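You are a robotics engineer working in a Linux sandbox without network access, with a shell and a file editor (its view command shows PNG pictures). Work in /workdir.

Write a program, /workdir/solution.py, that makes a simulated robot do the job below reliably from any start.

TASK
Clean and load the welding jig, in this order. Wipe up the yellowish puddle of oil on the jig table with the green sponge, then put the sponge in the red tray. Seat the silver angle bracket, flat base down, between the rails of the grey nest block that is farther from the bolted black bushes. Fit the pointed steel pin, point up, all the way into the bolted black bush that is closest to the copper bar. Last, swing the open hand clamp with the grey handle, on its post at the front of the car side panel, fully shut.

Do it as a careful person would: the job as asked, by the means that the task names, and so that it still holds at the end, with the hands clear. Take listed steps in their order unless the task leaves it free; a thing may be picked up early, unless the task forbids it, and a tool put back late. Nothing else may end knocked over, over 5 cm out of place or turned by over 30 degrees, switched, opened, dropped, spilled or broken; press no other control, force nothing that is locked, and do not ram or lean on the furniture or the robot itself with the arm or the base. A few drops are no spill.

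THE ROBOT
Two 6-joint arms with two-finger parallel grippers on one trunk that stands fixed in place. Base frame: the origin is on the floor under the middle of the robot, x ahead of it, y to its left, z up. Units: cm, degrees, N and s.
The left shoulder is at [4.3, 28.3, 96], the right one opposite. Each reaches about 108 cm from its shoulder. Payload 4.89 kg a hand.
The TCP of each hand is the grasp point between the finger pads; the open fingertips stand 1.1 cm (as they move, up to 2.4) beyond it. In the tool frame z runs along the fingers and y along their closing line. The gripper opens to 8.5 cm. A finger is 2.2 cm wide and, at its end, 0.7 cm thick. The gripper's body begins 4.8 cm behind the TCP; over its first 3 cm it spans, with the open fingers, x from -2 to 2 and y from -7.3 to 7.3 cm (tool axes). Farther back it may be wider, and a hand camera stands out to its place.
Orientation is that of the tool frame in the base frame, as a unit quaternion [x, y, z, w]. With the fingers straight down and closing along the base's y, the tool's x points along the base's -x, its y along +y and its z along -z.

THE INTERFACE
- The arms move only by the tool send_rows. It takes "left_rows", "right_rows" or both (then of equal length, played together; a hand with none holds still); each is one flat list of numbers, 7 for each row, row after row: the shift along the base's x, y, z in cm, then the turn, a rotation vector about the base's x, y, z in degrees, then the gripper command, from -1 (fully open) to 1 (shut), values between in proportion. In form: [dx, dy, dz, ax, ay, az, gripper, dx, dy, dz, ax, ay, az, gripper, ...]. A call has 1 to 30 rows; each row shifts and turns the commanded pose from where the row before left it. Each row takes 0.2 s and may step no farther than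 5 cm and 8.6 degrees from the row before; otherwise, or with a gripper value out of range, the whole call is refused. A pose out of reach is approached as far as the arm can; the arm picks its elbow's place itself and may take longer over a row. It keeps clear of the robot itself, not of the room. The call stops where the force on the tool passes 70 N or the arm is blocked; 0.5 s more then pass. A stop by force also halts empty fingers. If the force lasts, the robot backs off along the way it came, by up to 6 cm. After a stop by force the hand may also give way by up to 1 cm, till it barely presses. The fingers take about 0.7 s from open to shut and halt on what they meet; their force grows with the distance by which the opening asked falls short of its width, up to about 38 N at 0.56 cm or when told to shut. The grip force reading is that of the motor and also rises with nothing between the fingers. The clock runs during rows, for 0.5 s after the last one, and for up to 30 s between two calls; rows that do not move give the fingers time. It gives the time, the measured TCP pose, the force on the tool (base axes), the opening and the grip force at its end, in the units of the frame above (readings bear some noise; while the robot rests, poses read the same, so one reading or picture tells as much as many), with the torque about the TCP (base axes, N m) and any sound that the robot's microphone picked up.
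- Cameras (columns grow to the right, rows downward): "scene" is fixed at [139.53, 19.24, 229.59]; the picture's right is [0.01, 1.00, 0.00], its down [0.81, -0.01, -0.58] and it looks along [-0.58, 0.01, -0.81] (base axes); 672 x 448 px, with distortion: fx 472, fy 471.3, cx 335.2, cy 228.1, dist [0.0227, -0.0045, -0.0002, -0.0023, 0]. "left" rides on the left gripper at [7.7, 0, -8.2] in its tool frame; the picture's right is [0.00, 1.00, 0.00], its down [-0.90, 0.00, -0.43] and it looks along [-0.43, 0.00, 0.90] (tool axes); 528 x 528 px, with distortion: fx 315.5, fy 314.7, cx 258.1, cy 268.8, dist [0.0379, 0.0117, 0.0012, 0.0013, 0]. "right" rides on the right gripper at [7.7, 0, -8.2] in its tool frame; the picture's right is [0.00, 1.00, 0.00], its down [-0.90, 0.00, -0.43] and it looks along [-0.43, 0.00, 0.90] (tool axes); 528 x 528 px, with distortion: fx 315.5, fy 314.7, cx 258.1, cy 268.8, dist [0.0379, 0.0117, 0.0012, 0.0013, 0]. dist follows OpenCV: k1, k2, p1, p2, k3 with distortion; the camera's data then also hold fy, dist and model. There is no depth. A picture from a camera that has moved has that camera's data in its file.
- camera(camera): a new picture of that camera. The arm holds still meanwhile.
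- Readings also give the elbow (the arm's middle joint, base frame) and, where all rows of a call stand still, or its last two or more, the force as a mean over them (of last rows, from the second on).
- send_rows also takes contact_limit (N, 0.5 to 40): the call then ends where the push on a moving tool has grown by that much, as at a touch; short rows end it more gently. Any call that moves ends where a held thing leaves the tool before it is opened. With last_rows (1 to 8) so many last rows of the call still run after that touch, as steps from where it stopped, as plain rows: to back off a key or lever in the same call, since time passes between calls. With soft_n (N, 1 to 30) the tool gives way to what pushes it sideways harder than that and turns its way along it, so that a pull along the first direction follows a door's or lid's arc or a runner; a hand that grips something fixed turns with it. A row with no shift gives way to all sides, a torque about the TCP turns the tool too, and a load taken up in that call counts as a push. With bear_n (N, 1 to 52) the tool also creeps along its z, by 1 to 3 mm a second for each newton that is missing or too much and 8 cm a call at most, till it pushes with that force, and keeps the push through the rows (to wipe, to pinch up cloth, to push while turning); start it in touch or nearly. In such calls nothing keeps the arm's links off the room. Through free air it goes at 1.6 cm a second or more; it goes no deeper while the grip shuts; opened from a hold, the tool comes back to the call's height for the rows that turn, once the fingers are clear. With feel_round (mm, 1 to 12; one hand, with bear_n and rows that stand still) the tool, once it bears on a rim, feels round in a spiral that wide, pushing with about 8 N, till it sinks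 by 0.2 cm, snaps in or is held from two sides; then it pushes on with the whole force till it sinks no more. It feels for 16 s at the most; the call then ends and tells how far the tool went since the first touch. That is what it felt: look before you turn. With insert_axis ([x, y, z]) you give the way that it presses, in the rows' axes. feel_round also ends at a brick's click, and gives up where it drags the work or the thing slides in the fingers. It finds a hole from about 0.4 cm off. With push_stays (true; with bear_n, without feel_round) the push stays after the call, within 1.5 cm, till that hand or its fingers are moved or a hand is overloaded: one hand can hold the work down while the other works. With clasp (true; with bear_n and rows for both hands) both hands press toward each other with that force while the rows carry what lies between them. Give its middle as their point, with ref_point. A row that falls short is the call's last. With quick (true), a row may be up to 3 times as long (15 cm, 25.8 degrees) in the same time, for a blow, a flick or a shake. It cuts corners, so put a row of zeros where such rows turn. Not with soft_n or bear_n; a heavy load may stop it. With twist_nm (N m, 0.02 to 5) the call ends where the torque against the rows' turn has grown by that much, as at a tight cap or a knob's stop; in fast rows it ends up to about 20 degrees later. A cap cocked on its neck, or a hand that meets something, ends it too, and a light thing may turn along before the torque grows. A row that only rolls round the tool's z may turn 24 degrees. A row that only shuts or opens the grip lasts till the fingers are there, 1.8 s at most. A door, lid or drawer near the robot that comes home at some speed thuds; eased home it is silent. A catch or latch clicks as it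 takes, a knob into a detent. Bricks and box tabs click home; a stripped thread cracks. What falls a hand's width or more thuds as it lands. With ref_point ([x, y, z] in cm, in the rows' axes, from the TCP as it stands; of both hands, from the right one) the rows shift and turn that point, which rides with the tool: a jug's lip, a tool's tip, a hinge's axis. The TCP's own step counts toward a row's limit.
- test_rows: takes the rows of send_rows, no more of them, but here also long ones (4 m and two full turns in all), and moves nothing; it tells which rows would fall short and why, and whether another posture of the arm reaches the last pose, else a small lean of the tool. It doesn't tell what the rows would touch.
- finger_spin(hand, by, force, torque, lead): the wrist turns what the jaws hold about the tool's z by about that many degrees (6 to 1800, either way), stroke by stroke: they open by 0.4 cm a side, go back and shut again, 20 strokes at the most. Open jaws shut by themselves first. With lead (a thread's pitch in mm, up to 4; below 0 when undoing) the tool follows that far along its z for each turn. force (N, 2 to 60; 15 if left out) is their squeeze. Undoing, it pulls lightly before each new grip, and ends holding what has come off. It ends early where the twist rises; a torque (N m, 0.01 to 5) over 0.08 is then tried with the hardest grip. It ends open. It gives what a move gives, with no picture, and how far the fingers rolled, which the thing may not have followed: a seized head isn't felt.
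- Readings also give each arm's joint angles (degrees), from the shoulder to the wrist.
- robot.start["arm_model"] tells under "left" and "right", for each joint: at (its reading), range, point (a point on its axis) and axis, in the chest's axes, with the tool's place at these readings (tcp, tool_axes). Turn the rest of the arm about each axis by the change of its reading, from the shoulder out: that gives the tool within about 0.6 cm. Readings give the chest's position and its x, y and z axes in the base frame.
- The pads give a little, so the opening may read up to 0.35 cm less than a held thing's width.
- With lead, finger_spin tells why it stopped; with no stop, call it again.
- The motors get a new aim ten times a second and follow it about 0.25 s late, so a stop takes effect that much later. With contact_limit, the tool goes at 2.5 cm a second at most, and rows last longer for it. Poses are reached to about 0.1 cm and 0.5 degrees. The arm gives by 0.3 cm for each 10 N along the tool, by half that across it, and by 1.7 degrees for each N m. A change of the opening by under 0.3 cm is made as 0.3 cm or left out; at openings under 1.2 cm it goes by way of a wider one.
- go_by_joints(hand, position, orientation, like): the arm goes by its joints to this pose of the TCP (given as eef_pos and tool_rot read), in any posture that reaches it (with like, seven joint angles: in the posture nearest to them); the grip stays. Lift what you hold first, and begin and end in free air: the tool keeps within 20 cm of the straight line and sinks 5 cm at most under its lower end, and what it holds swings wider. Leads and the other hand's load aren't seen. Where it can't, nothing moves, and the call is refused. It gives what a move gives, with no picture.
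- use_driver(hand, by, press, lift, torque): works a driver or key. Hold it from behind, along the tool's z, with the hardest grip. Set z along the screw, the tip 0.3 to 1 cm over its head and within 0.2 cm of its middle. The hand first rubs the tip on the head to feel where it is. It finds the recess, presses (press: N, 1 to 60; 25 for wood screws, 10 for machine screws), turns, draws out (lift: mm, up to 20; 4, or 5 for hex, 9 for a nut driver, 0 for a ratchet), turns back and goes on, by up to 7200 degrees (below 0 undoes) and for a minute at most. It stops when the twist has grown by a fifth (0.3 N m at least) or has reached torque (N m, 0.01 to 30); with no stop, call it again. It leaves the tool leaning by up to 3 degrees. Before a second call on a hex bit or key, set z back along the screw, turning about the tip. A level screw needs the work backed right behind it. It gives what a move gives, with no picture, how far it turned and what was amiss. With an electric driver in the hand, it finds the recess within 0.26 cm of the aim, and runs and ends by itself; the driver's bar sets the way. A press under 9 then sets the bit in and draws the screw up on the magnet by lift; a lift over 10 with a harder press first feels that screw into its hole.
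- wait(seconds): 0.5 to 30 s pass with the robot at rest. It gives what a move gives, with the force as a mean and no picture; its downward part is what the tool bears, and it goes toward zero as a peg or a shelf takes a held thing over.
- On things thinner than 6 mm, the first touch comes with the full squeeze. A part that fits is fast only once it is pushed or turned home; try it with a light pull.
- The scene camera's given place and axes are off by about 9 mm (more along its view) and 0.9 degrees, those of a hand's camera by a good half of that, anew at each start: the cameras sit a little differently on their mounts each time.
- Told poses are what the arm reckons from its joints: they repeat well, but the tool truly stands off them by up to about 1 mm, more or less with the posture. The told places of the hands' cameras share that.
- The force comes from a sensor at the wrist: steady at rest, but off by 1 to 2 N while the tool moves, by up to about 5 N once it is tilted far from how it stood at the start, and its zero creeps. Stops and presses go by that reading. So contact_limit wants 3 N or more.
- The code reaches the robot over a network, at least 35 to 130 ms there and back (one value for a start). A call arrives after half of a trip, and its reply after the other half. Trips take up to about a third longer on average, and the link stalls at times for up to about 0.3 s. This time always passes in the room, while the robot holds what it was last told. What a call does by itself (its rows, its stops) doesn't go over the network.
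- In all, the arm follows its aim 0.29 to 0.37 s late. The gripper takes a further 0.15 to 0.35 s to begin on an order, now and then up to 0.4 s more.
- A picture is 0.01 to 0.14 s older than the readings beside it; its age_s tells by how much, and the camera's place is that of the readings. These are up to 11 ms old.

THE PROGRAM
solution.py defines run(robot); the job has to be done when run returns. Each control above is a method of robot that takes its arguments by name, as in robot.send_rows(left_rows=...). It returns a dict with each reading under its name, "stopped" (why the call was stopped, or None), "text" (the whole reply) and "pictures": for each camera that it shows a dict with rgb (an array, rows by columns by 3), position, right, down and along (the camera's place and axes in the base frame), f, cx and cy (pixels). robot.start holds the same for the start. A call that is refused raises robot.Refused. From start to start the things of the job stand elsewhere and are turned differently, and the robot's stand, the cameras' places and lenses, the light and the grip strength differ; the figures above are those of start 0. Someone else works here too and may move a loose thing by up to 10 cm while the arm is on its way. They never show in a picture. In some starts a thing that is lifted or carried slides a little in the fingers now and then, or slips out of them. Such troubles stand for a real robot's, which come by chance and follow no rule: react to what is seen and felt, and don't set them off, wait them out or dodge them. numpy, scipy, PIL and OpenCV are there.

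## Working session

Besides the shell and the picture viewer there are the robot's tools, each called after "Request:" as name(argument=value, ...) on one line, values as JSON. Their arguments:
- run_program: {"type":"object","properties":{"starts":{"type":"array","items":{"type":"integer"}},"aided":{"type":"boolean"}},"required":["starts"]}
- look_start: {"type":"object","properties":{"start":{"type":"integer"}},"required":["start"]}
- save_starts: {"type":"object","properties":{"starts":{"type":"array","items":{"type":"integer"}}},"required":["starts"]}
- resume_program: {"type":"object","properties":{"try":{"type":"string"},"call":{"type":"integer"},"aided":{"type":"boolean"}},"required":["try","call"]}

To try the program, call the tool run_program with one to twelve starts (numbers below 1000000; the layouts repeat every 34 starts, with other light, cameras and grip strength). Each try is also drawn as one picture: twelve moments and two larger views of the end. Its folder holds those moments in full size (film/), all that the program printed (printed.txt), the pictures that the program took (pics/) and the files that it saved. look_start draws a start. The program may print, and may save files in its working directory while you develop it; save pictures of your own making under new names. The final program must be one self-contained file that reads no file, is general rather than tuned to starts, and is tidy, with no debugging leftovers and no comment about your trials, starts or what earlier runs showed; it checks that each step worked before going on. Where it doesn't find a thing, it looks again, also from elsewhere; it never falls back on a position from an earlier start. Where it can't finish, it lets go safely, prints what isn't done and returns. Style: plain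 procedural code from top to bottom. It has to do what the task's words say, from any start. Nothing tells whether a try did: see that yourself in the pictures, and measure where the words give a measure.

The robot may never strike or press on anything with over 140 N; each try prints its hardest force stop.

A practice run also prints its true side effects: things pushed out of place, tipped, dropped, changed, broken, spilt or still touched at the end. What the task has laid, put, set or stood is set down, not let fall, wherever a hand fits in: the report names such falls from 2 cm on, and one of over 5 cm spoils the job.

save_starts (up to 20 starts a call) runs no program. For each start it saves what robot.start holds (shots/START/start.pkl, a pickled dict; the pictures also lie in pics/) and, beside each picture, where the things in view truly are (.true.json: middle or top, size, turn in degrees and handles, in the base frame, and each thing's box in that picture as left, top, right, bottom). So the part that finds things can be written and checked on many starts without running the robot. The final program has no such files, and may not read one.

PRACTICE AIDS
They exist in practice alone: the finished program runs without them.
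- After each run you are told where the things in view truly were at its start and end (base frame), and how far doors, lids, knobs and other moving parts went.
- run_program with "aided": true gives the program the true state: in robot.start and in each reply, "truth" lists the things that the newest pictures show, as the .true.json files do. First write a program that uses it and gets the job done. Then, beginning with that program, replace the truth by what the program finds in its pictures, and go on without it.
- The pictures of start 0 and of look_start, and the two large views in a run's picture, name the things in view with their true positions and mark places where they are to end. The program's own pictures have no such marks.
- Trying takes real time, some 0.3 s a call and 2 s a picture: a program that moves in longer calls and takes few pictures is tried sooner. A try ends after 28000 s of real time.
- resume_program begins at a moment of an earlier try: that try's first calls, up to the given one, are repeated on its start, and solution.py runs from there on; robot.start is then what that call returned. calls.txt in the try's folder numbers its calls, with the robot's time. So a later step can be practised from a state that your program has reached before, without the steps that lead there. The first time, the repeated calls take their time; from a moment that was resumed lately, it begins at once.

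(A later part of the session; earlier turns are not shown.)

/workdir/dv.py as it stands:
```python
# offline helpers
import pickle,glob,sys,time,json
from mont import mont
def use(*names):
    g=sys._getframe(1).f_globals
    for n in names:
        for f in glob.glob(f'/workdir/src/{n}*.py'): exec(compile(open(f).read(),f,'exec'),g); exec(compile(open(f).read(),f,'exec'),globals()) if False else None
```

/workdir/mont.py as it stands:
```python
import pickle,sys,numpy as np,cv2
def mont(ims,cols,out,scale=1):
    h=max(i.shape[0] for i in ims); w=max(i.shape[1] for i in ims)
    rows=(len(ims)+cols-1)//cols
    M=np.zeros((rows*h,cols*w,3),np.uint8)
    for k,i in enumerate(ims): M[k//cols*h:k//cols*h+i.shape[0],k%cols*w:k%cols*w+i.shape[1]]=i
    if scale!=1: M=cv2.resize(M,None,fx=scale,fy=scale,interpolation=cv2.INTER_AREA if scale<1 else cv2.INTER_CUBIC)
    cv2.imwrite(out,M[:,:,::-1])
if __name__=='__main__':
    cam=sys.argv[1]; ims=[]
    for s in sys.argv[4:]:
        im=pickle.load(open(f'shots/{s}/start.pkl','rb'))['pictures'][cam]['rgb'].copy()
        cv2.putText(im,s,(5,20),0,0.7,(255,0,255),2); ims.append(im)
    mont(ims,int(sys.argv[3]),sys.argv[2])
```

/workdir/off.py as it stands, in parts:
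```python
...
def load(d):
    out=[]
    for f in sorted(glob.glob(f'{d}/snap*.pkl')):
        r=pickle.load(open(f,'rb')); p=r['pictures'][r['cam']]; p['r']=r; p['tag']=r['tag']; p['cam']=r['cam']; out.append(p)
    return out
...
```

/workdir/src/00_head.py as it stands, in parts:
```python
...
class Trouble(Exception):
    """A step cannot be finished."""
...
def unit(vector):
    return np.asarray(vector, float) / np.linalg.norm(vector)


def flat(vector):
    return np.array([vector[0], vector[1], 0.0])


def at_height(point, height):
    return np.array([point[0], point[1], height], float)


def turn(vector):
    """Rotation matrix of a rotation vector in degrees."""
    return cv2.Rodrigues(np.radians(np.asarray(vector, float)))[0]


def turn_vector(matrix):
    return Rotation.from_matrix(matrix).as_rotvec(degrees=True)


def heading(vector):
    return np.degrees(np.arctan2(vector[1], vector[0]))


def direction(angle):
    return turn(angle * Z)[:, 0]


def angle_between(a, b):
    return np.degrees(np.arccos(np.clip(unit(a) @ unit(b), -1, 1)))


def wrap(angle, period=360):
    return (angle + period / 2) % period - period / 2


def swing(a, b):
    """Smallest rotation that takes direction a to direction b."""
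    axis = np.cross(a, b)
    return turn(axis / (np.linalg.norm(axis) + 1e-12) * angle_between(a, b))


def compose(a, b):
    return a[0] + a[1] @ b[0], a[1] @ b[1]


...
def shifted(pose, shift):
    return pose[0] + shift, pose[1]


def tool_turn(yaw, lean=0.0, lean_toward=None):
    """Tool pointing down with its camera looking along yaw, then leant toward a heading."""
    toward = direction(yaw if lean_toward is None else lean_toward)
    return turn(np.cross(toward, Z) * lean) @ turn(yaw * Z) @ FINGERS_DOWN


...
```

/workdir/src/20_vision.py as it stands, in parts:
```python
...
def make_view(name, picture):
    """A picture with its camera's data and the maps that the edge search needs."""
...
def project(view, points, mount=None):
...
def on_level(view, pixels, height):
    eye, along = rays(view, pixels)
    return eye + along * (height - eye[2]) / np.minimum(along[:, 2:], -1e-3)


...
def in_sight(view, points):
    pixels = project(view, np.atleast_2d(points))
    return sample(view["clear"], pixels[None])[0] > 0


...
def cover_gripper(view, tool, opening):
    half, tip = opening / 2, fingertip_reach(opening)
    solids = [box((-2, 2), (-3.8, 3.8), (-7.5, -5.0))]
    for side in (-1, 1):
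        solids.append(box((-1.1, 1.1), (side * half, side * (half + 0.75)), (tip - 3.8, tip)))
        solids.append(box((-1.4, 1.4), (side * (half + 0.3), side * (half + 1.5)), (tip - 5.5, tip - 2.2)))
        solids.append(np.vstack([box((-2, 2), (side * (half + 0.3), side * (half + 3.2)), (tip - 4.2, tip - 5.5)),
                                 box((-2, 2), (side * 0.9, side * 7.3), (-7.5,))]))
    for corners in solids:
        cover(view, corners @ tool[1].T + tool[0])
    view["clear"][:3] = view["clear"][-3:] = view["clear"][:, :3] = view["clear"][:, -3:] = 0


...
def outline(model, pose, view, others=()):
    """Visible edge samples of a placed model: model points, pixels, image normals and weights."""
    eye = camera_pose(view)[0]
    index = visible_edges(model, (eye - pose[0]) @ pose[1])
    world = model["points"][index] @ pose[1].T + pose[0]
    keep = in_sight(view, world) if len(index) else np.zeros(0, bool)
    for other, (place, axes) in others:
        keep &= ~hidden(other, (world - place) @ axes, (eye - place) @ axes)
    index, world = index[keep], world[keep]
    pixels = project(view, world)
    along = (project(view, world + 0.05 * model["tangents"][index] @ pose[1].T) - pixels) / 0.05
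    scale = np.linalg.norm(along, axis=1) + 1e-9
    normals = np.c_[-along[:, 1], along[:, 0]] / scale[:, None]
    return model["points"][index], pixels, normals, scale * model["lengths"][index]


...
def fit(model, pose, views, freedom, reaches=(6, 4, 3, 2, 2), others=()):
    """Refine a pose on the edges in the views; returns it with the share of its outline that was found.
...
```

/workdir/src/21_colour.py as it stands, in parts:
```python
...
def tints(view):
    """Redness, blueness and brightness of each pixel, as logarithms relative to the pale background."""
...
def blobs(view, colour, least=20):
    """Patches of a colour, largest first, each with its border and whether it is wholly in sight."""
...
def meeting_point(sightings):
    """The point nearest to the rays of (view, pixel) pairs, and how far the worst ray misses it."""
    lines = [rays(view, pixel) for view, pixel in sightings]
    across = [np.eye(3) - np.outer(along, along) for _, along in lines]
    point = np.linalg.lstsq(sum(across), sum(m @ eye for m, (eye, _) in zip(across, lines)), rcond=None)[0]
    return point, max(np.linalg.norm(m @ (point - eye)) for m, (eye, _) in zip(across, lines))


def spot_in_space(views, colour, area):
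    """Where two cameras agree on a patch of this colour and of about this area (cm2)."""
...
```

```bash
cd /workdir; df -h . | tail -1; cat > src/22_scan.py <<'E'


# ---------------------------------------------------------------- searching for a model

def edge_maps(view, slack):
    """For 8 edge directions: how well an edge within slack pixels of each pixel fits that direction."""
    if ("edges", slack) not in view:
        maps = []
        for angle in np.arange(8) * np.pi / 8:
            along_x, along_y = view["slopes"][..., :3], view["slopes"][..., 3:]
            across = np.sqrt(np.mean((along_x * np.cos(angle) + along_y * np.sin(angle)) ** 2, axis=2))
            along = np.sqrt(np.mean((along_y * np.cos(angle) - along_x * np.sin(angle)) ** 2, axis=2))
            clarity = cv2.blur(np.clip((across - 1.2 * along - 0.8) / (across + 2), 0, 1).astype(np.float32), (3, 3))
            maps.append(cv2.dilate(clarity, cv2.getStructuringElement(cv2.MORPH_ELLIPSE, (2 * slack + 1,) * 2)))
        maps = np.array(maps)
        view["edges", slack] = np.where(view["clear"] > 0, maps - 0.7 * maps.mean(axis=0), 0).astype(np.float32)
    return view["edges", slack]


def scan(model, pose, views, shifts, step):
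    """How well the model's outline lies on edges for each of the shifts (a grid of this step) from pose."""
    total = np.zeros(len(shifts), np.float32)
    for view in views:
        points, _, normals, lengths = outline(model, pose, dict(view, clear=None))
        if len(points) < 5:
            continue
        chosen = np.searchsorted(np.cumsum(lengths), (np.arange(70) + 0.5) / 70 * lengths.sum())
        world = points[chosen] @ pose[1].T + pose[0]
        pixels = project(view, world)
        rates = np.stack([project(view, world + axis) - project(view, world - axis) for axis in np.eye(3)], axis=1) / 2
        slack = int(np.clip(0.6 * step * view["focal"][0] / np.linalg.norm(pose[0] - view["told"][0]), 1, 6))
        maps = edge_maps(view, slack)
        bins = np.round(np.arctan2(normals[chosen, 1], normals[chosen, 0]) * 8 / np.pi).astype(int) % 8
        places = (pixels[:, None] + shifts @ rates + 0.5).astype(np.int32)
        total += maps[bins[:, None], np.clip(places[..., 1], 0, maps.shape[1] - 1),
                      np.clip(places[..., 0], 0, maps.shape[2] - 1)].mean(axis=0)
    return total / len(views)


def grid(step, *halves):
    return np.array(list(itertools.product(*[np.arange(-int(half / step), int(half / step) + 1) * step
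                                             for half in halves])), float)


def search(model, guesses, views, halves, step, freedom, keep=6, allowed=lambda pose: True):
    """Scan round each guessed pose and refine the best hits; returns (pose, score) pairs, best first."""
    shifts, hits = grid(step, *halves), []
    for guess in guesses:
        scores = scan(model, guess, views, shifts, step)
        hits.append((scores.max(), shifted(guess, shifts[scores.argmax()])))
    hits = [pose for _, pose in sorted(hits, key=lambda hit: -hit[0]) if allowed(pose)][:keep]
    results = [fit(model, pose, views, freedom) for pose in hits]
    return sorted([result for result in results if allowed(result[0])], key=lambda result: -result[1])
E
python3 - <<'E'
import re
p='/workdir/src/20_vision.py'; s=open(p).read()
s=s.replace('''    keep = in_sight(view, world) if len(index) else np.zeros(0, bool)
''','''    keep = np.ones(len(index), bool) if view["clear"] is None or not len(index) else in_sight(view, world)
''')
s=s.replace('''        solids.append(np.vstack([box((-2, 2), (side * (half + 0.3), side * (half + 3.2)), (tip - 4.2, tip - 5.5)),
                                 box((-2, 2), (side * 0.9, side * 7.3), (-7.5,))]))''','''        solids.append(np.vstack([box((-1.9, 1.9), (side * half, side * (half + 2.8)), (tip - 4.6, tip - 5.5)),
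                                 box((-1.9, 1.9), (side * 0.9, side * 6.5), (-8.0,))]))''')
s=s.replace("solids = [box((-2, 2), (-3.8, 3.8), (-7.5, -5.0))]","solids = [box((-2, 2), (-3.8, 3.8), (-7.5, -4.8))]")
open(p,'w').write(s)
E
cat > src/30_arm.py <<'E'


# ---------------------------------------------------------------- the arms' reach

def read_arm(start, hand):
    """The six moving joints of an arm in the base frame, from the robot's own model."""
    model = start["arm_model"][hand]
    chest, axes = np.array(start["chest position"]), np.array(start["chest axes"])
    moving = [k for k, (low, high) in enumerate(model["range"]) if high > low]
    return dict(moving=moving, at=np.array(model["at"])[moving], limits=np.array(model["range"])[moving],
                points=np.array(model["point"])[moving] @ axes + chest,
                axes=np.array([unit(model["axis"][k]) for k in moving]) @ axes,
                tool=(np.array(model["tcp"]) @ axes + chest,
                      Rotation.from_matrix((np.array(model["tool_axes"]) @ axes).T).as_matrix()))


def arm_chain(hand, joints):
    """Tool pose, joint places and joint axes at these joint angles."""
    arm = state["arms"][hand]
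    moved, points, axes = (np.zeros(3), np.eye(3)), [], []
    for point, axis, change in zip(arm["points"], arm["axes"], joints - arm["at"]):
        points.append(moved[0] + moved[1] @ point)
        axes.append(moved[1] @ axis)
        rotation = turn(axis * change)
        moved = compose(moved, (point - rotation @ point, rotation))
    return compose(moved, arm["tool"]), np.array(points), np.array(axes)


def solve_arm(hand, pose, joints):
    """Joint angles near the given ones that reach pose, with the joints' places; None if there are none."""
    for _ in range(15):
        tool, points, axes = arm_chain(hand, joints)
        error = np.r_[pose[0] - tool[0], 20 * cv2.Rodrigues(pose[1] @ tool[1].T)[0].ravel()]
        if np.linalg.norm(error) < 0.1:
            return joints, points
        rates = np.c_[np.cross(axes, tool[0] - points), 20 * axes]
        step = np.degrees(np.linalg.solve(rates @ rates.T + 0.5 * np.eye(6), rates @ error))
        joints = joints + step * min(1, 20 / np.abs(step).max())
    return None


def joint_ease(hand, joints):
    """Degrees to the nearest joint limit, to the stretched elbow or to the straight wrist."""
    limits = state["arms"][hand]["limits"]
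    return min((joints - limits[:, 0]).min(), (limits[:, 1] - joints).min(), joints[2] - 12,
               abs(wrap(joints[4], 180)) - 10)


def gap_to(obstacles, points):
    """Distance (a lower bound) from each point to the nearest of the placed models."""
    gaps = np.full(len(points), 99.0)
    for model, (place, axes) in obstacles:
        local = (points - place) @ axes
        for faces in model["hulls"]:
            gaps = np.minimum(gaps, (local @ faces[:, :3].T + faces[:, 3]).max(axis=1))
    return gaps


def room_gap(pose, joint_places):
    """Least distance from the arm's links and the hand to the table, the posts and the car panel."""
    wrist, camera = pose[0] - 12 * pose[1][:, 2], pose[0] + pose[1] @ CAMERA_ON_TOOL
    forearm = np.linspace(joint_places[2], joint_places[3], 5)
    points = np.vstack([forearm, joint_places[4:], joint_places[5] - 10 * pose[1][:, 2], wrist, camera])
    radii = np.r_[np.full(len(points) - 2, 6.0), 4.5, 2.5]
    return min((points[:, 2] - state["table"] - radii).min(), (gap_to(state["room"], points) - radii).min())


def between(start, goal, step=4.0, other_way=False):
    """Poses along the straight line to goal, with the tool's lean and its spin blended separately."""
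    leans, spins = [], []
    for _, axes in (start, goal):
        lean = swing(-Z, axes[:, 2])
        leans.append(turn_vector(lean))
        spins.append(heading((lean.T @ axes @ FINGERS_DOWN)[:, 0]))
    spin = wrap(spins[1] - spins[0])
    spin -= 360 * np.sign(spin) * other_way
    count = int(max(np.linalg.norm(goal[0] - start[0]) / step,
                    (abs(spin) + np.linalg.norm(leans[1] - leans[0])) / 7.5)) + 1
    return [(start[0] + (goal[0] - start[0]) * share,
             turn(leans[0] + (leans[1] - leans[0]) * share) @ turn((spins[0] + spin * share) * Z) @ FINGERS_DOWN)
            for share in np.arange(1, count + 1) / count]


def follow(hand, poses, joints):
    """The arm's least ease along these poses (below zero: it cannot go there) and its last joint angles."""
    ease = 99.0
    for pose in poses:
        solved = solve_arm(hand, pose, joints)
        if solved is None:
            return -99.0, joints
        joints = solved[0]
        here = min(joint_ease(hand, joints), 8 * room_gap(pose, solved[1]))
        ease = min(ease, here)
        if here < -5:
            break
    return ease, joints


def plan(hand, stops, step=4.0):
    """A path from where the hand is through the stops, with its ease at and after the first stop."""
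    pose, joints, path, least = state["aims"][hand], joint_angles(hand), [], 99.0
    for number, stop in enumerate(stops):
        for other_way in (False, True):
            leg = between(pose, stop, step, other_way)
            ease, reached = follow(hand, leg, joints)
            if ease > -5 or angle_between(pose[1][:, 0], stop[1][:, 0]) < 5:
                break
        if number == 0 and ease > -5:
            ease = follow(hand, [stop], reached)[0]
        pose, joints, path, least = stop, reached, path + leg, min(least, ease)
        if least < 0:
            break
    return path, least


def easiest(hand, options, enough=15):
    """Of several lists of stops, in order of liking, the first that is easy for the arm, else the easiest."""
    best, choice = 0, None
    for stops in options:
        ease = plan(hand, stops, 8.0)[1]
        if ease > best:
            best, choice = ease, stops
        if best >= enough:
            break
    return choice


# ---------------------------------------------------------------- moving

def note(reply):
    state["readings"].update(reply)
    state["heard"] += [line for line in reply["text"].splitlines() if line.startswith("heard")]
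    return reply


def tool_pose(hand):
    readings = state["readings"]
    return np.array(readings[hand + "_eef_pos"]), Rotation.from_quat(readings[hand + "_tool_rot"]).as_matrix()


def joint_angles(hand):
    return np.array(state["readings"][hand + "_joint angles"])[state["arms"][hand]["moving"]]


def opening(hand):
    return state["readings"][hand + "_gripper_width"]


def tool_force(hand):
    return np.array(state["readings"][hand + "_contact_force"])


def send(hand, path, **options):
    """Play a list of poses; returns why the hand stopped on the way, or None."""
    for first in range(0, len(path), 30):
        part, start, rows = path[first:first + 30], state["aims"][hand], []
        for before, after in zip([start] + part, part):
            rows += [*(after[0] - before[0]), *turn_vector(after[1] @ before[1].T), state["grips"][hand]]
        stopped = note(state["robot"].send_rows(**{hand + "_rows": [float(x) for x in rows]}, **options))["stopped"]
        measured, state["aims"][hand] = tool_pose(hand), part[-1]
        if stopped and "row's line" in stopped and np.allclose(start[1], part[-1][1], atol=1e-3):
            line = unit(part[-1][0] - start[0])
            state["aims"][hand] = shifted(start, line * (line @ (measured[0] - start[0])))
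        elif stopped or "bear_n" in options:
            state["aims"][hand] = measured
        if stopped:
            return stopped
    return None


def move(hand, goal, step=3.0, **options):
    """A short straight move; returns why the hand stopped on the way, or None."""
    return send(hand, between(state["aims"][hand], goal, step), **options)


def travel(hand, *stops, step=4.0):
    """A free move through the stops, which has to be within reach and has to arrive."""
    path, ease = plan(hand, stops, step)
    if ease < -5:
        raise Trouble("a place is out of the arm's reach")
    stopped = send(hand, path)
    if stopped or np.linalg.norm(tool_pose(hand)[0] - stops[-1][0]) > 1.0:
        raise Trouble(f"the {hand} hand did not arrive: {stopped}")


def set_opening(hand, width):
    state["grips"][hand] = float(np.clip(1 - 2 * width / FULL_OPENING, -1, 1))
    send(hand, [state["aims"][hand]])


def look(name):
    """A new picture, with the parts that the gripper hides marked."""
    return view_of(name, state["robot"].camera(camera=name)["pictures"][name])


def view_of(name, picture):
    view = make_view(name, picture)
    if name in state["arms"]:
        cover_gripper(view, tool_pose(name), opening(name))
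    return view


def looking_pose(target, axes, distance, ahead=-12.0):
    """Tool pose that shows target from this distance, ahead degrees below the middle of the picture."""
    angle = np.radians(CAMERA_TILT + ahead)
    return target - axes @ (CAMERA_ON_TOOL + distance * np.array([-np.sin(angle), 0, np.cos(angle)])), axes


def outward(hand, point):
    """Heading from the arm's foot to a point."""
    return heading(point - state["arms"][hand]["points"][0])


def rise(hand, height):
    here = state["aims"][hand]
    if here[0][2] < height - 0.1:
        move(hand, (at_height(here[0], height), here[1]))


def look_at(hand, target, distance, yaw, lean=0, ahead=-12.0):
    """Take a picture of target from the reachable pose that is nearest to this yaw and lean."""
    options = []
    for more, twist in sorted(itertools.product((0, 15, 30, 45), (0, 25, -25, 50, -50)), key=lambda o: o[0] + abs(o[1])):
        pose = looking_pose(target, tool_turn(yaw + twist, lean + more, outward(hand, target)), distance, ahead)
        options.append([(at_height(pose[0], max(pose[0][2], state["table"] + CRUISING_HEIGHT)), pose[1])])
    stops = easiest(hand, options, 8)
    if stops is None:
        raise Trouble("no reachable place to look from")
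    travel(hand, *stops)
    return look(hand)


CRUISING_HEIGHT = 12.5
E
cat > src/40_survey.py <<'E'


# ---------------------------------------------------------------- the survey

def first_look(start):
    """Rough places of the sponge and the tray, from the pictures of all cameras."""
    views = [view_of(name, picture) for name, picture in start["pictures"].items()]
    for hand, twist in ((None, 0), ("right", 0), ("left", 0), ("right", 45), ("left", -45), ("right", -90), ("left", 90)):
        if hand:
            place, axes = state["aims"][hand]
            travel(hand, (place + Z * (twist == 0), turn(twist * Z) @ axes))
            views += [look(hand)] + [look("scene")] * (twist == 0)
        sponge, tray = spot_in_space(views, "green", 62), spot_in_space(views, "red", 210)
        if sponge is not None and tray is not None and abs(sponge[2] - tray[2]) < 10:
            return sponge, tray
    raise Trouble("the sponge and the tray are not in sight")


def overview(hand, ends, back):
    """Pictures from high above the front strip of the table, between two of its places."""
    return [look_at(hand, at_height(place + 12 * direction(back), state["table"]), 46, back, 0, -10) for place in ends]


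def blue_dots(view):
    """Pixels of the small blue dots, to a fraction of a pixel."""
    dots = []
    redness = tints(view)[..., 0]
    for blob in blobs(view, "cyan", 3):
        if blob["whole"] and blob["area"] < 900:
            patch = cv2.circle(np.zeros(redness.shape, np.uint8), blob["middle"].round().astype(int).tolist(),
                               int(np.sqrt(blob["area"]) + 3), 1, -1) > 0
            depth = np.clip((np.percentile(redness[patch], 70) - redness[patch]) / np.ptp(redness[patch]) - 0.25, 0, 0.4)
            dots.append(np.average(np.argwhere(patch), axis=0, weights=depth + 1e-9)[::-1])
    return dots


def find_nests(views):
    """Both nest blocks, by the blue dots in their pockets."""
    points = []
    for first, second in itertools.combinations(views, 2):
        for a, b in itertools.product(blue_dots(first), blue_dots(second)):
            point, miss = meeting_point([(first, a), (second, b)])
            if miss < 1.0 and abs(point[2] - state["table"] - NEST_HEIGHT) < 8 \
                    and all(np.linalg.norm(point - other) > 8 for other in points):
                points.append(point)
    return points


def calibrate(hand, views, dots):
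    """Find the error of the hand camera's mount, and the dots' true places, from many views of the dots."""
    sightings = [(view, k, pixel) for view in views for pixel in blue_dots(view) for k, dot in enumerate(dots)
                 if np.linalg.norm(on_level(view, pixel, dot[2])[0] - dot) < 4]

    def misfit(values):
        places = values[6:].reshape(-1, 3)
        errors = [(project(view, places[k], values[:6]) - pixel) * np.linalg.norm(places[k] - view["told"][0])
                  / view["focal"][0] / 0.04 for view, k, pixel in sightings]
        return np.r_[np.ravel(errors), values[:6] / 0.5, (places[0, 2] - places[1, 2]) / 0.05]

    result = least_squares(misfit, np.r_[state["mounts"][hand], np.ravel(dots)], loss="soft_l1", f_scale=2)
    state["mounts"][hand] = result.x[:6]
    dots = result.x[6:].reshape(-1, 3)
    state["table"] = dots[:, 2].mean() - NEST_HEIGHT - 0.05
    return dots, len(sightings), np.median(np.abs(result.fun)) * 0.04


def away_from_robot(a, b):
    """Heading, square to the line through two places, that leads away from the robot."""
    square = np.cross(b - a, Z)
    return heading(square * np.sign(square @ a))


def survey(start):
    sponge, tray = first_look(start)
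    state["table"] = sponge[2] - 2
    hand = min(state["arms"], key=lambda name: np.linalg.norm(state["arms"][name]["points"][0] - sponge))
    back, along = away_from_robot(sponge, tray), unit(flat(sponge - tray))
    views = overview(hand, [(sponge + tray) / 2, sponge + 8 * along], back)
    dots = find_nests(views)
    for place in (sponge - 10 * along, sponge + 22 * along, tray):
        if len(dots) < 2:
            views += overview(hand, [place], back)
            dots = find_nests(views)
    if len(dots) != 2:
        raise Trouble("the two nest blocks were not found")
    back = away_from_robot(*dots)
    state["table"] = np.mean(dots, axis=0)[2] - NEST_HEIGHT
    dots.sort(key=lambda dot: -np.linalg.norm(dot - state["arms"][hand]["points"][0]))
    close = [look_at(hand, dots[k], distance, back + twist, lean, ahead) for k, distance, twist, lean, ahead in (
        (1, 24, 60, 0, -22), (1, 22, 0, 35, -5), (0, 24, 0, 25, -20), (0, 22, -80, 0, -10), (1, 24, -150, 20, 0))]
    dots, count, error = calibrate(hand, views + close, dots)
    print("calibration", state["mounts"][hand], dots, count, error)
    mid = at_height(np.mean(dots, axis=0), state["table"] + 45)
    for place, ahead in ((dots[0], -20), ):
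        pass
    return hand, dots, back
E
cat > src/90_run.py <<'E'


def run(robot):
    start = robot.start
    state.clear()
    state.update(robot=robot, readings=dict(start), heard=[], room=[], table=0.0, things={},
                 arms={hand: read_arm(start, hand) for hand in ("left", "right")},
                 mounts={name: np.zeros(6) for name in ("left", "right", "scene")},
                 grips={"left": -1.0, "right": -1.0})
    state["aims"] = {hand: tool_pose(hand) for hand in state["arms"]}
    hand, dots, back = survey(start)
    V = direction(back); U = np.cross(V, Z)
    n = min(dots, key=lambda d: d @ U)
    look_at(hand, n + 56 * U - 2 * V, 24, back, 20)
    pv = n - 28 * U + 11 * V + 43.5 * Z
    for off, yaw, lean in ((8 * U - 22 * V, 0, 0), (-8 * U - 32 * V, 0, 0)):
        eye = at_height(n + off, state["table"] + 55)
        d = pv + 5 * Z - eye
        axes = tool_turn(heading(d), angle_between(d, -Z) - 15)
        try:
            travel(hand, (eye - axes @ CAMERA_ON_TOOL, axes)); look(hand)
        except Trouble as e: print(e)
    print(robot.test_rows(right_rows=[0, 0, -5, 0, 0, 0, -1, 90, 0, 0, 0, 0, 0, -1]))
    print(robot.test_rows(right_rows=[0, 0, -5, 0, 0, 0, -1, -50, 0, 0, 0, 0, 0, -1]))
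    print(robot.test_rows(right_rows=[0, 0, -5, 0, 0, 0, -1]))
E
cat > dev/rec.py <<'E'

import pickle as _pk, time as _tm, traceback as _tb
np.set_printoptions(precision=2,suppress=True,linewidth=170)
_run=run
class _Rec:
    def __init__(s,robot): s._r=robot; s.start=robot.start; s.Refused=robot.Refused; s.log=[('start',{},s._strip(robot.start))]
    def _strip(s,r): return {**r,'pictures':{k:{a:b for a,b in p.items() if a!='rgb'} for k,p in r.get('pictures',{}).items()}} if isinstance(r,dict) else r
    def __getattr__(s,n):
        def f(**k):
            r=getattr(s._r,n)(**k); s.log.append((n,k,s._strip(r)))
            if n!='test_rows' and r.get('stopped') and 'as much as was asked' not in r['stopped']: print('  [%d] stop:'%(len(s.log)-1),r['stopped'])
            for l in r.get('text','').splitlines():
                if n!='test_rows' and not l.startswith(('left_','right_','chest','clock','right joints','left joints','taken','stopped')): print('  [%d] text:'%(len(s.log)-1),l)
            return r
        return f
def run(robot):
    r=_Rec(robot); t=_tm.process_time()
    try: _run(r)
    except Exception: print(_tb.format_exc())
    _pk.dump(r.log,open('log.pkl','wb')); print('cpu',round(_tm.process_time()-t))
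E
cat > mk.sh <<'E'
#!/bin/bash
cd /workdir; if [ "$1" = final ]; then cat src/*.py > solution.py; else cat src/*.py dev/rec.py $1 > solution.py; fi; python3 -m py_compile solution.py
E
chmod +x mk.sh; ./mk.sh
```

```text
/dev/vda        252G  1.6G   80G   2% /
```

Request:
run_program(starts=[1,28,32], aided=true)

```text
start 1: the program ran to its end; ended at 34 s after 23 calls; force stops 0; side effects: pad was laid on the spill, not wiped over it; picture: runs/006_start1/film.png
truly, at the start (base frame, cm): scouring sponge middle [53.7, -12.7, 72.6]; shim tray middle [29.0, 26.2, 72.5], turned -45.0 degrees; gusset bracket middle [64.3, -2.1, 72.8], turned -45.0 degrees; left bracket nest top [57.3, 20.5, 74.0], turned -45.0 degrees; locating pin middle [72.8, -13.4, 75.0], turned -45.0 degrees; left pin bush top [95.5, -20.5, 71.0], turned -45.0 degrees; front middle hand clamp middle [45.2, 48.1, 125.0], turned to 75.0 degrees (shut 0.0, open 75.0)
truly, at the end (base frame, cm): scouring sponge middle [53.7, -12.7, 72.6]; shim tray middle [29.0, 26.2, 72.5], turned -45.0 degrees; gusset bracket middle [64.3, -2.1, 72.8], turned -45.0 degrees; left bracket nest top [57.3, 20.5, 74.0], turned -45.0 degrees; locating pin middle [72.8, -13.4, 75.0], turned -45.0 degrees; left pin bush top [95.5, -20.5, 71.0], turned -45.0 degrees; front middle hand clamp middle [45.2, 48.1, 125.0], turned to 75.0 degrees (shut 0.0, open 75.0)
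truly, parts that move: front middle hand clamp turns from 0 (shut) to 75 (open) degrees: 75 at the start, 75 to 75 on the way, 75 at the end
: 75.0, 'shut_open': [0.0, 75.0]}], 'pictures': {}}
{'stopped': None, 'text': "right hand would fall short: row 2 (row 2: the arm would meet the robot's body; short by 21.1 cm and 0.0 degrees; another posture of the arm reaches the last pose)", 'right hand would fall short': "row 2 (row 2: the arm would meet the robot's body; short by 21.1 cm and 0.0 degrees; another posture of the arm reaches the last pose)", 'truth': [{'name': 'scouring sponge', 'centre': [53.7, -12.7, 72.6], 'corners': [[59.0, -13.8, 71.3], [52.7, -7.4, 71.3], [48.5, -11.7, 71.3], [54.8, -18.0, 73.9]], 'top_z': 74.2}, {'name': 'shim tray', 'centre': [29.0, 26.2, 72.5], 'size': [21.2, 10.0, 3.0], 'yaw': -45.0, 'tilt': 0, 'foot_top_z': [71.0, 74.0]}, {'name': 'gusset bracket', 'centre': [64.3, -2.1, 72.8], 'size': [8.0, 5.0, 3.6], 'yaw': -45.0, 'tilt': 0, 'foot_top_z': [71.0, 74.6]}, {'name': 'left bracket nest', 'top': [57.3, 20.5, 74.0], 'size': [8.2, 5.2], 'yaw': -45.0}, {'name': 'locating pin', 'centre': [72.8, -13.4, 75.0], 'size': [2.6, 2.6, 8.0], 'yaw': -45.0, 'tilt': 0, 'foot_top_z': [71.0, 79.0]}, {'name': 'left pin bush', 'top': [95.5, -20.5, 71.0], 'size': [1.7, 1.7], 'yaw': -45.0}, {'name': 'front middle hand clamp', 'centre': [45.2, 48.1, 125.0], 'handles': [[36.9, 39.7, 125.5]], 'moves': 'turns', 'axis': [0.71, -0.71, 0.0], 'pivot': [45.3, 48.1, 117.5], 'now': 75.0, 'shut_open': [0.0, 75.0]}], 'pictures': {}}
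{'stopped': None, 'text': 'every row is in reach', 'every row is in reach': '', 'truth': [{'name': 'scouring sponge', 'centre': [53.7, -12.7, 72.6], 'corners': [[59.0, -13.8, 71.3], [52.7, -7.4, 71.3], [48.5, -11.7, 71.3], [54.8, -18.0, 73.9]], 'top_z': 74.2}, {'name': 'shim tray', 'centre': [29.0, 26.2, 72.5], 'size': [21.2, 10.0, 3.0], 'yaw': -45.0, 'tilt': 0, 'foot_top_z': [71.0, 74.0]}, {'name': 'gusset bracket', 'centre': [64.3, -2.1, 72.8], 'size': [8.0, 5.0, 3.6], 'yaw': -45.0, 'tilt': 0, 'foot_top_z': [71.0, 74.6]}, {'name': 'left bracket nest', 'top': [57.3, 20.5, 74.0], 'size': [8.2, 5.2], 'yaw': -45.0}, {'name': 'locating pin', 'centre': [72.8, -13.4, 75.0], 'size': [2.6, 2.6, 8.0], 'yaw': -45.0, 'tilt': 0, 'foot_top_z': [71.0, 79.0]}, {'name': 'left pin bush', 'top': [95.5, -20.5, 71.0], 'size': [1.7, 1.7], 'yaw': -45.0}, {'name': 'front middle hand clamp', 'centre': [45.2, 48.1, 125.0], 'handles': [[36.9, 39.7, 125.5]], 'moves': 'turns', 'axis': [0.71, -0.71, 0.0], 'pivot': [45.3, 48.1, 117.5], 'now': 75.0, 'shut_open': [0.0, 75.0]}], 'pictures': {}}
cpu 1

start 28: the program ran to its end; ended at 35 s after 22 calls; force stops 0; side effects: pad was laid on the spill, not wiped over it; picture: runs/006_start28/film.png
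truly, at the start (base frame, cm): scouring sponge middle [34.0, -57.0, 72.6]; shim tray middle [44.0, -12.0, 72.5], turned -90.0 degrees; gusset bracket middle [49.0, -57.0, 72.8], turned -90.0 degrees; left bracket nest top [60.0, -36.0, 74.0], turned -90.0 degrees; locating pin middle [47.0, -71.0, 75.0], turned -90.0 degrees; left pin bush top [58.0, -92.0, 71.0], turned -90.0 degrees; front middle hand clamp middle [71.0, -8.0, 125.0], turned to 75.0 degrees (shut 0.0, open 75.0); front left hand clamp middle [78.4, 29.7, 119.4], turned to -0.0 degrees (shut 0.0, open 75.0)
truly, at the end (base frame, cm): scouring sponge middle [34.0, -57.0, 72.6]; shim tray middle [44.0, -12.0, 72.5], turned -90.0 degrees; gusset bracket middle [49.0, -57.0, 72.8], turned -90.0 degrees; left bracket nest top [60.0, -36.0, 74.0], turned -90.0 degrees; locating pin middle [47.0, -71.0, 75.0], turned -90.0 degrees; left pin bush top [58.0, -92.0, 71.0], turned -90.0 degrees; front middle hand clamp middle [71.0, -8.0, 125.0], turned to 75.0 degrees (shut 0.0, open 75.0); front left hand clamp middle [78.4, 29.7, 119.4], turned to -0.0 degrees (shut 0.0, open 75.0)
truly, parts that move: front middle hand clamp turns from 0 (shut) to 75 (open) degrees: 75 at the start, 75 to 75 on the way, 75 at the end; front left hand clamp turns from 0 (shut) to 75 (open) degrees: -0 at the start, -0 to -0 on the way, -0 at the end
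eft bracket nest', 'top': [60.0, -36.0, 74.0], 'size': [8.2, 5.2], 'yaw': -90.0}, {'name': 'locating pin', 'centre': [47.0, -71.0, 75.0], 'size': [2.6, 2.6, 8.0], 'yaw': -90.0, 'tilt': 0, 'foot_top_z': [71.0, 79.0]}, {'name': 'left pin bush', 'top': [58.0, -92.0, 71.0], 'size': [1.7, 1.7], 'yaw': -90.0}, {'name': 'front middle hand clamp', 'centre': [71.0, -8.0, 125.0], 'handles': [[59.2, -8.0, 125.5]], 'moves': 'turns', 'axis': [0.0, -1.0, 0.0], 'pivot': [71.0, -8.0, 117.5], 'now': 75.0, 'shut_open': [0.0, 75.0]}, {'name': 'front left hand clamp', 'centre': [78.4, 29.7, 119.4], 'handles': [[75.9, 30.1, 131.0]], 'moves': 'turns', 'axis': [-0.17, -0.98, 0.0], 'pivot': [71.3, 30.9, 117.5], 'now': -0.0, 'shut_open': [0.0, 75.0]}], 'pictures': {}}
{'stopped': None, 'text': "right hand would fall short: row 1 (row 1: the arm would meet the robot's body; short by 4.6 cm and 0.0 degrees; no clear posture reaches the last pose from here; it does with the tool turned by [-4.0, -3.0, -14.0] degrees about the base axes)", 'right hand would fall short': "row 1 (row 1: the arm would meet the robot's body; short by 4.6 cm and 0.0 degrees; no clear posture reaches the last pose from here; it does with the tool turned by [-4.0, -3.0, -14.0] degrees about the base axes)", 'truth': [{'name': 'scouring sponge', 'centre': [34.0, -57.0, 72.6], 'corners': [[37.0, -61.5, 71.3], [37.0, -52.5, 71.3], [31.0, -52.5, 71.3], [31.0, -61.5, 73.9]], 'top_z': 74.2}, {'name': 'shim tray', 'centre': [44.0, -12.0, 72.5], 'size': [21.2, 10.0, 3.0], 'yaw': -90.0, 'tilt': 0, 'foot_top_z': [71.0, 74.0]}, {'name': 'gusset bracket', 'centre': [49.0, -57.0, 72.8], 'size': [8.0, 5.0, 3.6], 'yaw': -90.0, 'tilt': 0, 'foot_top_z': [71.0, 74.6]}, {'name': 'left bracket nest', 'top': [60.0, -36.0, 74.0], 'size': [8.2,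 5.2], 'yaw': -90.0}, {'name': 'locating pin', 'centre': [47.0, -71.0, 75.0], 'size': [2.6, 2.6, 8.0], 'yaw': -90.0, 'tilt': 0, 'foot_top_z': [71.0, 79.0]}, {'name': 'left pin bush', 'top': [58.0, -92.0, 71.0], 'size': [1.7, 1.7], 'yaw': -90.0}, {'name': 'front middle hand clamp', 'centre': [71.0, -8.0, 125.0], 'handles': [[59.2, -8.0, 125.5]], 'moves': 'turns', 'axis': [0.0, -1.0, 0.0], 'pivot': [71.0, -8.0, 117.5], 'now': 75.0, 'shut_open': [0.0, 75.0]}, {'name': 'front left hand clamp', 'centre': [78.4, 29.7, 119.4], 'handles': [[75.9, 30.1, 131.0]], 'moves': 'turns', 'axis': [-0.17, -0.98, 0.0], 'pivot': [71.3, 30.9, 117.5], 'now': -0.0, 'shut_open': [0.0, 75.0]}], 'pictures': {}}
cpu 1

start 32: the program ran to its end; ended at 33 s after 23 calls; force stops 0; side effects: pad was laid on the spill, not wiped over it; picture: runs/006_start32/film.png
truly, at the start (base frame, cm): scouring sponge middle [64.4, -9.2, 72.6]; shim tray middle [39.6, 29.7, 72.5], turned -45.0 degrees; gusset bracket middle [75.0, 1.4, 72.8], turned -45.0 degrees; left bracket nest top [67.9, 24.1, 74.0], turned -45.0 degrees; locating pin middle [83.4, -9.9, 75.0], turned -45.0 degrees; left pin bush top [106.1, -16.9, 71.0], turned -45.0 degrees; front middle hand clamp middle [55.8, 51.6, 125.0], turned to 75.0 degrees (shut 0.0, open 75.0)
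truly, at the end (base frame, cm): scouring sponge middle [64.4, -9.2, 72.6]; shim tray middle [39.6, 29.7, 72.5], turned -45.0 degrees; gusset bracket middle [75.0, 1.4, 72.8], turned -45.0 degrees; left bracket nest top [67.9, 24.1, 74.0], turned -45.0 degrees; locating pin middle [83.4, -9.9, 75.0], turned -45.0 degrees; left pin bush top [106.1, -16.9, 71.0], turned -45.0 degrees; front middle hand clamp middle [55.8, 51.6, 125.0], turned to 75.0 degrees (shut 0.0, open 75.0)
truly, parts that move: front middle hand clamp turns from 0 (shut) to 75 (open) degrees: 75 at the start, 75 to 75 on the way, 75 at the end
y; short by 11.7 cm and 0.0 degrees; no clear posture reaches the last pose from here; it does with the tool turned by [-2.0, -5.0, -14.0] degrees about the base axes)", 'right hand would fall short': "row 2 (row 2: the arm would meet the robot's body; short by 11.7 cm and 0.0 degrees; no clear posture reaches the last pose from here; it does with the tool turned by [-2.0, -5.0, -14.0] degrees about the base axes)", 'truth': [{'name': 'scouring sponge', 'centre': [64.4, -9.2, 72.6], 'corners': [[69.6, -10.2, 71.3], [63.3, -3.9, 71.3], [59.1, -8.1, 71.3], [65.4, -14.5, 73.9]], 'top_z': 74.2}, {'name': 'shim tray', 'centre': [39.6, 29.7, 72.5], 'size': [21.2, 10.0, 3.0], 'yaw': -45.0, 'tilt': 0, 'foot_top_z': [71.0, 74.0]}, {'name': 'gusset bracket', 'centre': [75.0, 1.4, 72.8], 'size': [8.0, 5.0, 3.6], 'yaw': -45.0, 'tilt': 0, 'foot_top_z': [71.0, 74.6]}, {'name': 'left bracket nest', 'top': [67.9, 24.1, 74.0], 'size': [8.2, 5.2], 'yaw': -45.0}, {'name': 'locating pin', 'centre': [83.4, -9.9, 75.0], 'size': [2.6, 2.6, 8.0], 'yaw': -45.0, 'tilt': 0, 'foot_top_z': [71.0, 79.0]}, {'name': 'left pin bush', 'top': [106.1, -16.9, 71.0], 'size': [1.7, 1.7], 'yaw':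 -45.0}, {'name': 'front middle hand clamp', 'centre': [55.8, 51.6, 125.0], 'handles': [[47.5, 43.3, 125.5]], 'moves': 'turns', 'axis': [0.71, -0.71, 0.0], 'pivot': [55.8, 51.6, 117.5], 'now': 75.0, 'shut_open': [0.0, 75.0]}], 'pictures': {}}
{'stopped': None, 'text': 'every row is in reach', 'every row is in reach': '', 'truth': [{'name': 'scouring sponge', 'centre': [64.4, -9.2, 72.6], 'corners': [[69.6, -10.2, 71.3], [63.3, -3.9, 71.3], [59.1, -8.1, 71.3], [65.4, -14.5, 73.9]], 'top_z': 74.2}, {'name': 'shim tray', 'centre': [39.6, 29.7, 72.5], 'size': [21.2, 10.0, 3.0], 'yaw': -45.0, 'tilt': 0, 'foot_top_z': [71.0, 74.0]}, {'name': 'gusset bracket', 'centre': [75.0, 1.4, 72.8], 'size': [8.0, 5.0, 3.6], 'yaw': -45.0, 'tilt': 0, 'foot_top_z': [71.0, 74.6]}, {'name': 'left bracket nest', 'top': [67.9, 24.1, 74.0], 'size': [8.2, 5.2], 'yaw': -45.0}, {'name': 'locating pin', 'centre': [83.4, -9.9, 75.0], 'size': [2.6, 2.6, 8.0], 'yaw': -45.0, 'tilt': 0, 'foot_top_z': [71.0, 79.0]}, {'name': 'left pin bush', 'top': [106.1, -16.9, 71.0], 'size': [1.7, 1.7], 'yaw': -45.0}, {'name': 'front middle hand clamp', 'centre': [55.8, 51.6, 125.0], 'handles': [[47.5, 43.3, 125.5]], 'moves': 'turns', 'axis': [0.71, -0.71, 0.0], 'pivot': [55.8, 51.6, 117.5], 'now': 75.0, 'shut_open': [0.0, 75.0]}], 'pictures': {}}
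cpu 1
```

```bash
cd /workdir; for s in 1 28 32; do grep -v "^{" runs/006_start$s/printed.txt | cut -c1-200; done; ls runs/006_start28/pics | grep png | tr '\n' ' '; cat >> dvv.py <<'E'
def runviews(d):
    log=pickle.load(open(f'{d}/log.pkl','rb')); out=[]; rd={}; state['arms']={'left':0,'right':0}; state['readings']=rd
    files=sorted(glob.glob(f'{d}/pics/*.png')); files=[f for f in files if not f.split('/')[-1].startswith('000')]; k=0
    for i,(n,kw,r) in enumerate(log):
        if n=='test_rows': continue
        rd.update(r)
        for c,p in r['pictures'].items():
            if i==0: f=f'{d}/pics/000_{c}.png'
            else: f=files[k]; k+=1; assert f.endswith(c+'.png')
            v=view_of(c,dict(p,rgb=cv2.imread(f)[:,:,::-1])); v['truth']={t['name']:t for t in r.get('truth',[])}; v['call']=i; v['file']=f
            if c!='scene': v['tool']=tool_pose(c); v['opening']=opening(c)
            out.append(v)
    return out
E
cat > vw.py <<'E'
from dv import *
use('00','10','11','2','30'); exec(open('dvv.py').read())
V=runviews(sys.argv[1]); sel=eval(sys.argv[2]); sc=float(sys.argv[4]) if len(sys.argv)>4 else .6
ims=[]
for i in sel:
    if i<len(V):
        im=cv2.resize(V[i]['rgb'].astype(np.uint8),(528,528)); cv2.putText(im,f"{i} c{V[i]['call']}",(5,30),0,1,(255,0,255),2); ims.append(im)
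mont(ims,int(sys.argv[3]),sys.argv[5] if len(sys.argv)>5 else 'v/a.png',sc); print(len(V))
E
python3 vw.py runs/006_start28 "range(3,15)" 5 .55 v/a.png;python3 vw.py runs/006_start32 "range(3,15)" 5 .55 v/b.png
```

```text
calibration [ 0.41  0.08 -0.84 -0.29  0.25  0.16] [[85.52 -7.79 74.07]
 [57.23 20.51 74.08]] 9 0.008152236489067323
cpu 1
calibration [ 0.23 -0.14  0.49  0.08 -0.14  0.53] [[ 59.97 -76.04  74.03]
 [ 59.98 -36.02  74.05]] 9 0.007088989200350278
  [19] text: right hand out of reach, approached as far as the arm can: row 5 (row 5: the arm would meet the robot's body; short by 1.1 cm and 2.0 degrees)
the right hand did not arrive: None
cpu 1
calibration [-0.43 -0.2  -0.24  0.05  0.23  0.07] [[96.1  -4.26 73.94]
 [67.79 24.01 73.95]] 9 0.006749416436334581
cpu 1
000_left.png 000_right.png 000_scene.png 002_right.png 005_right.png 007_right.png 010_right.png 012_right.png 015_right.png 017_right.png 020_right.png 022_right.png 12
13
```

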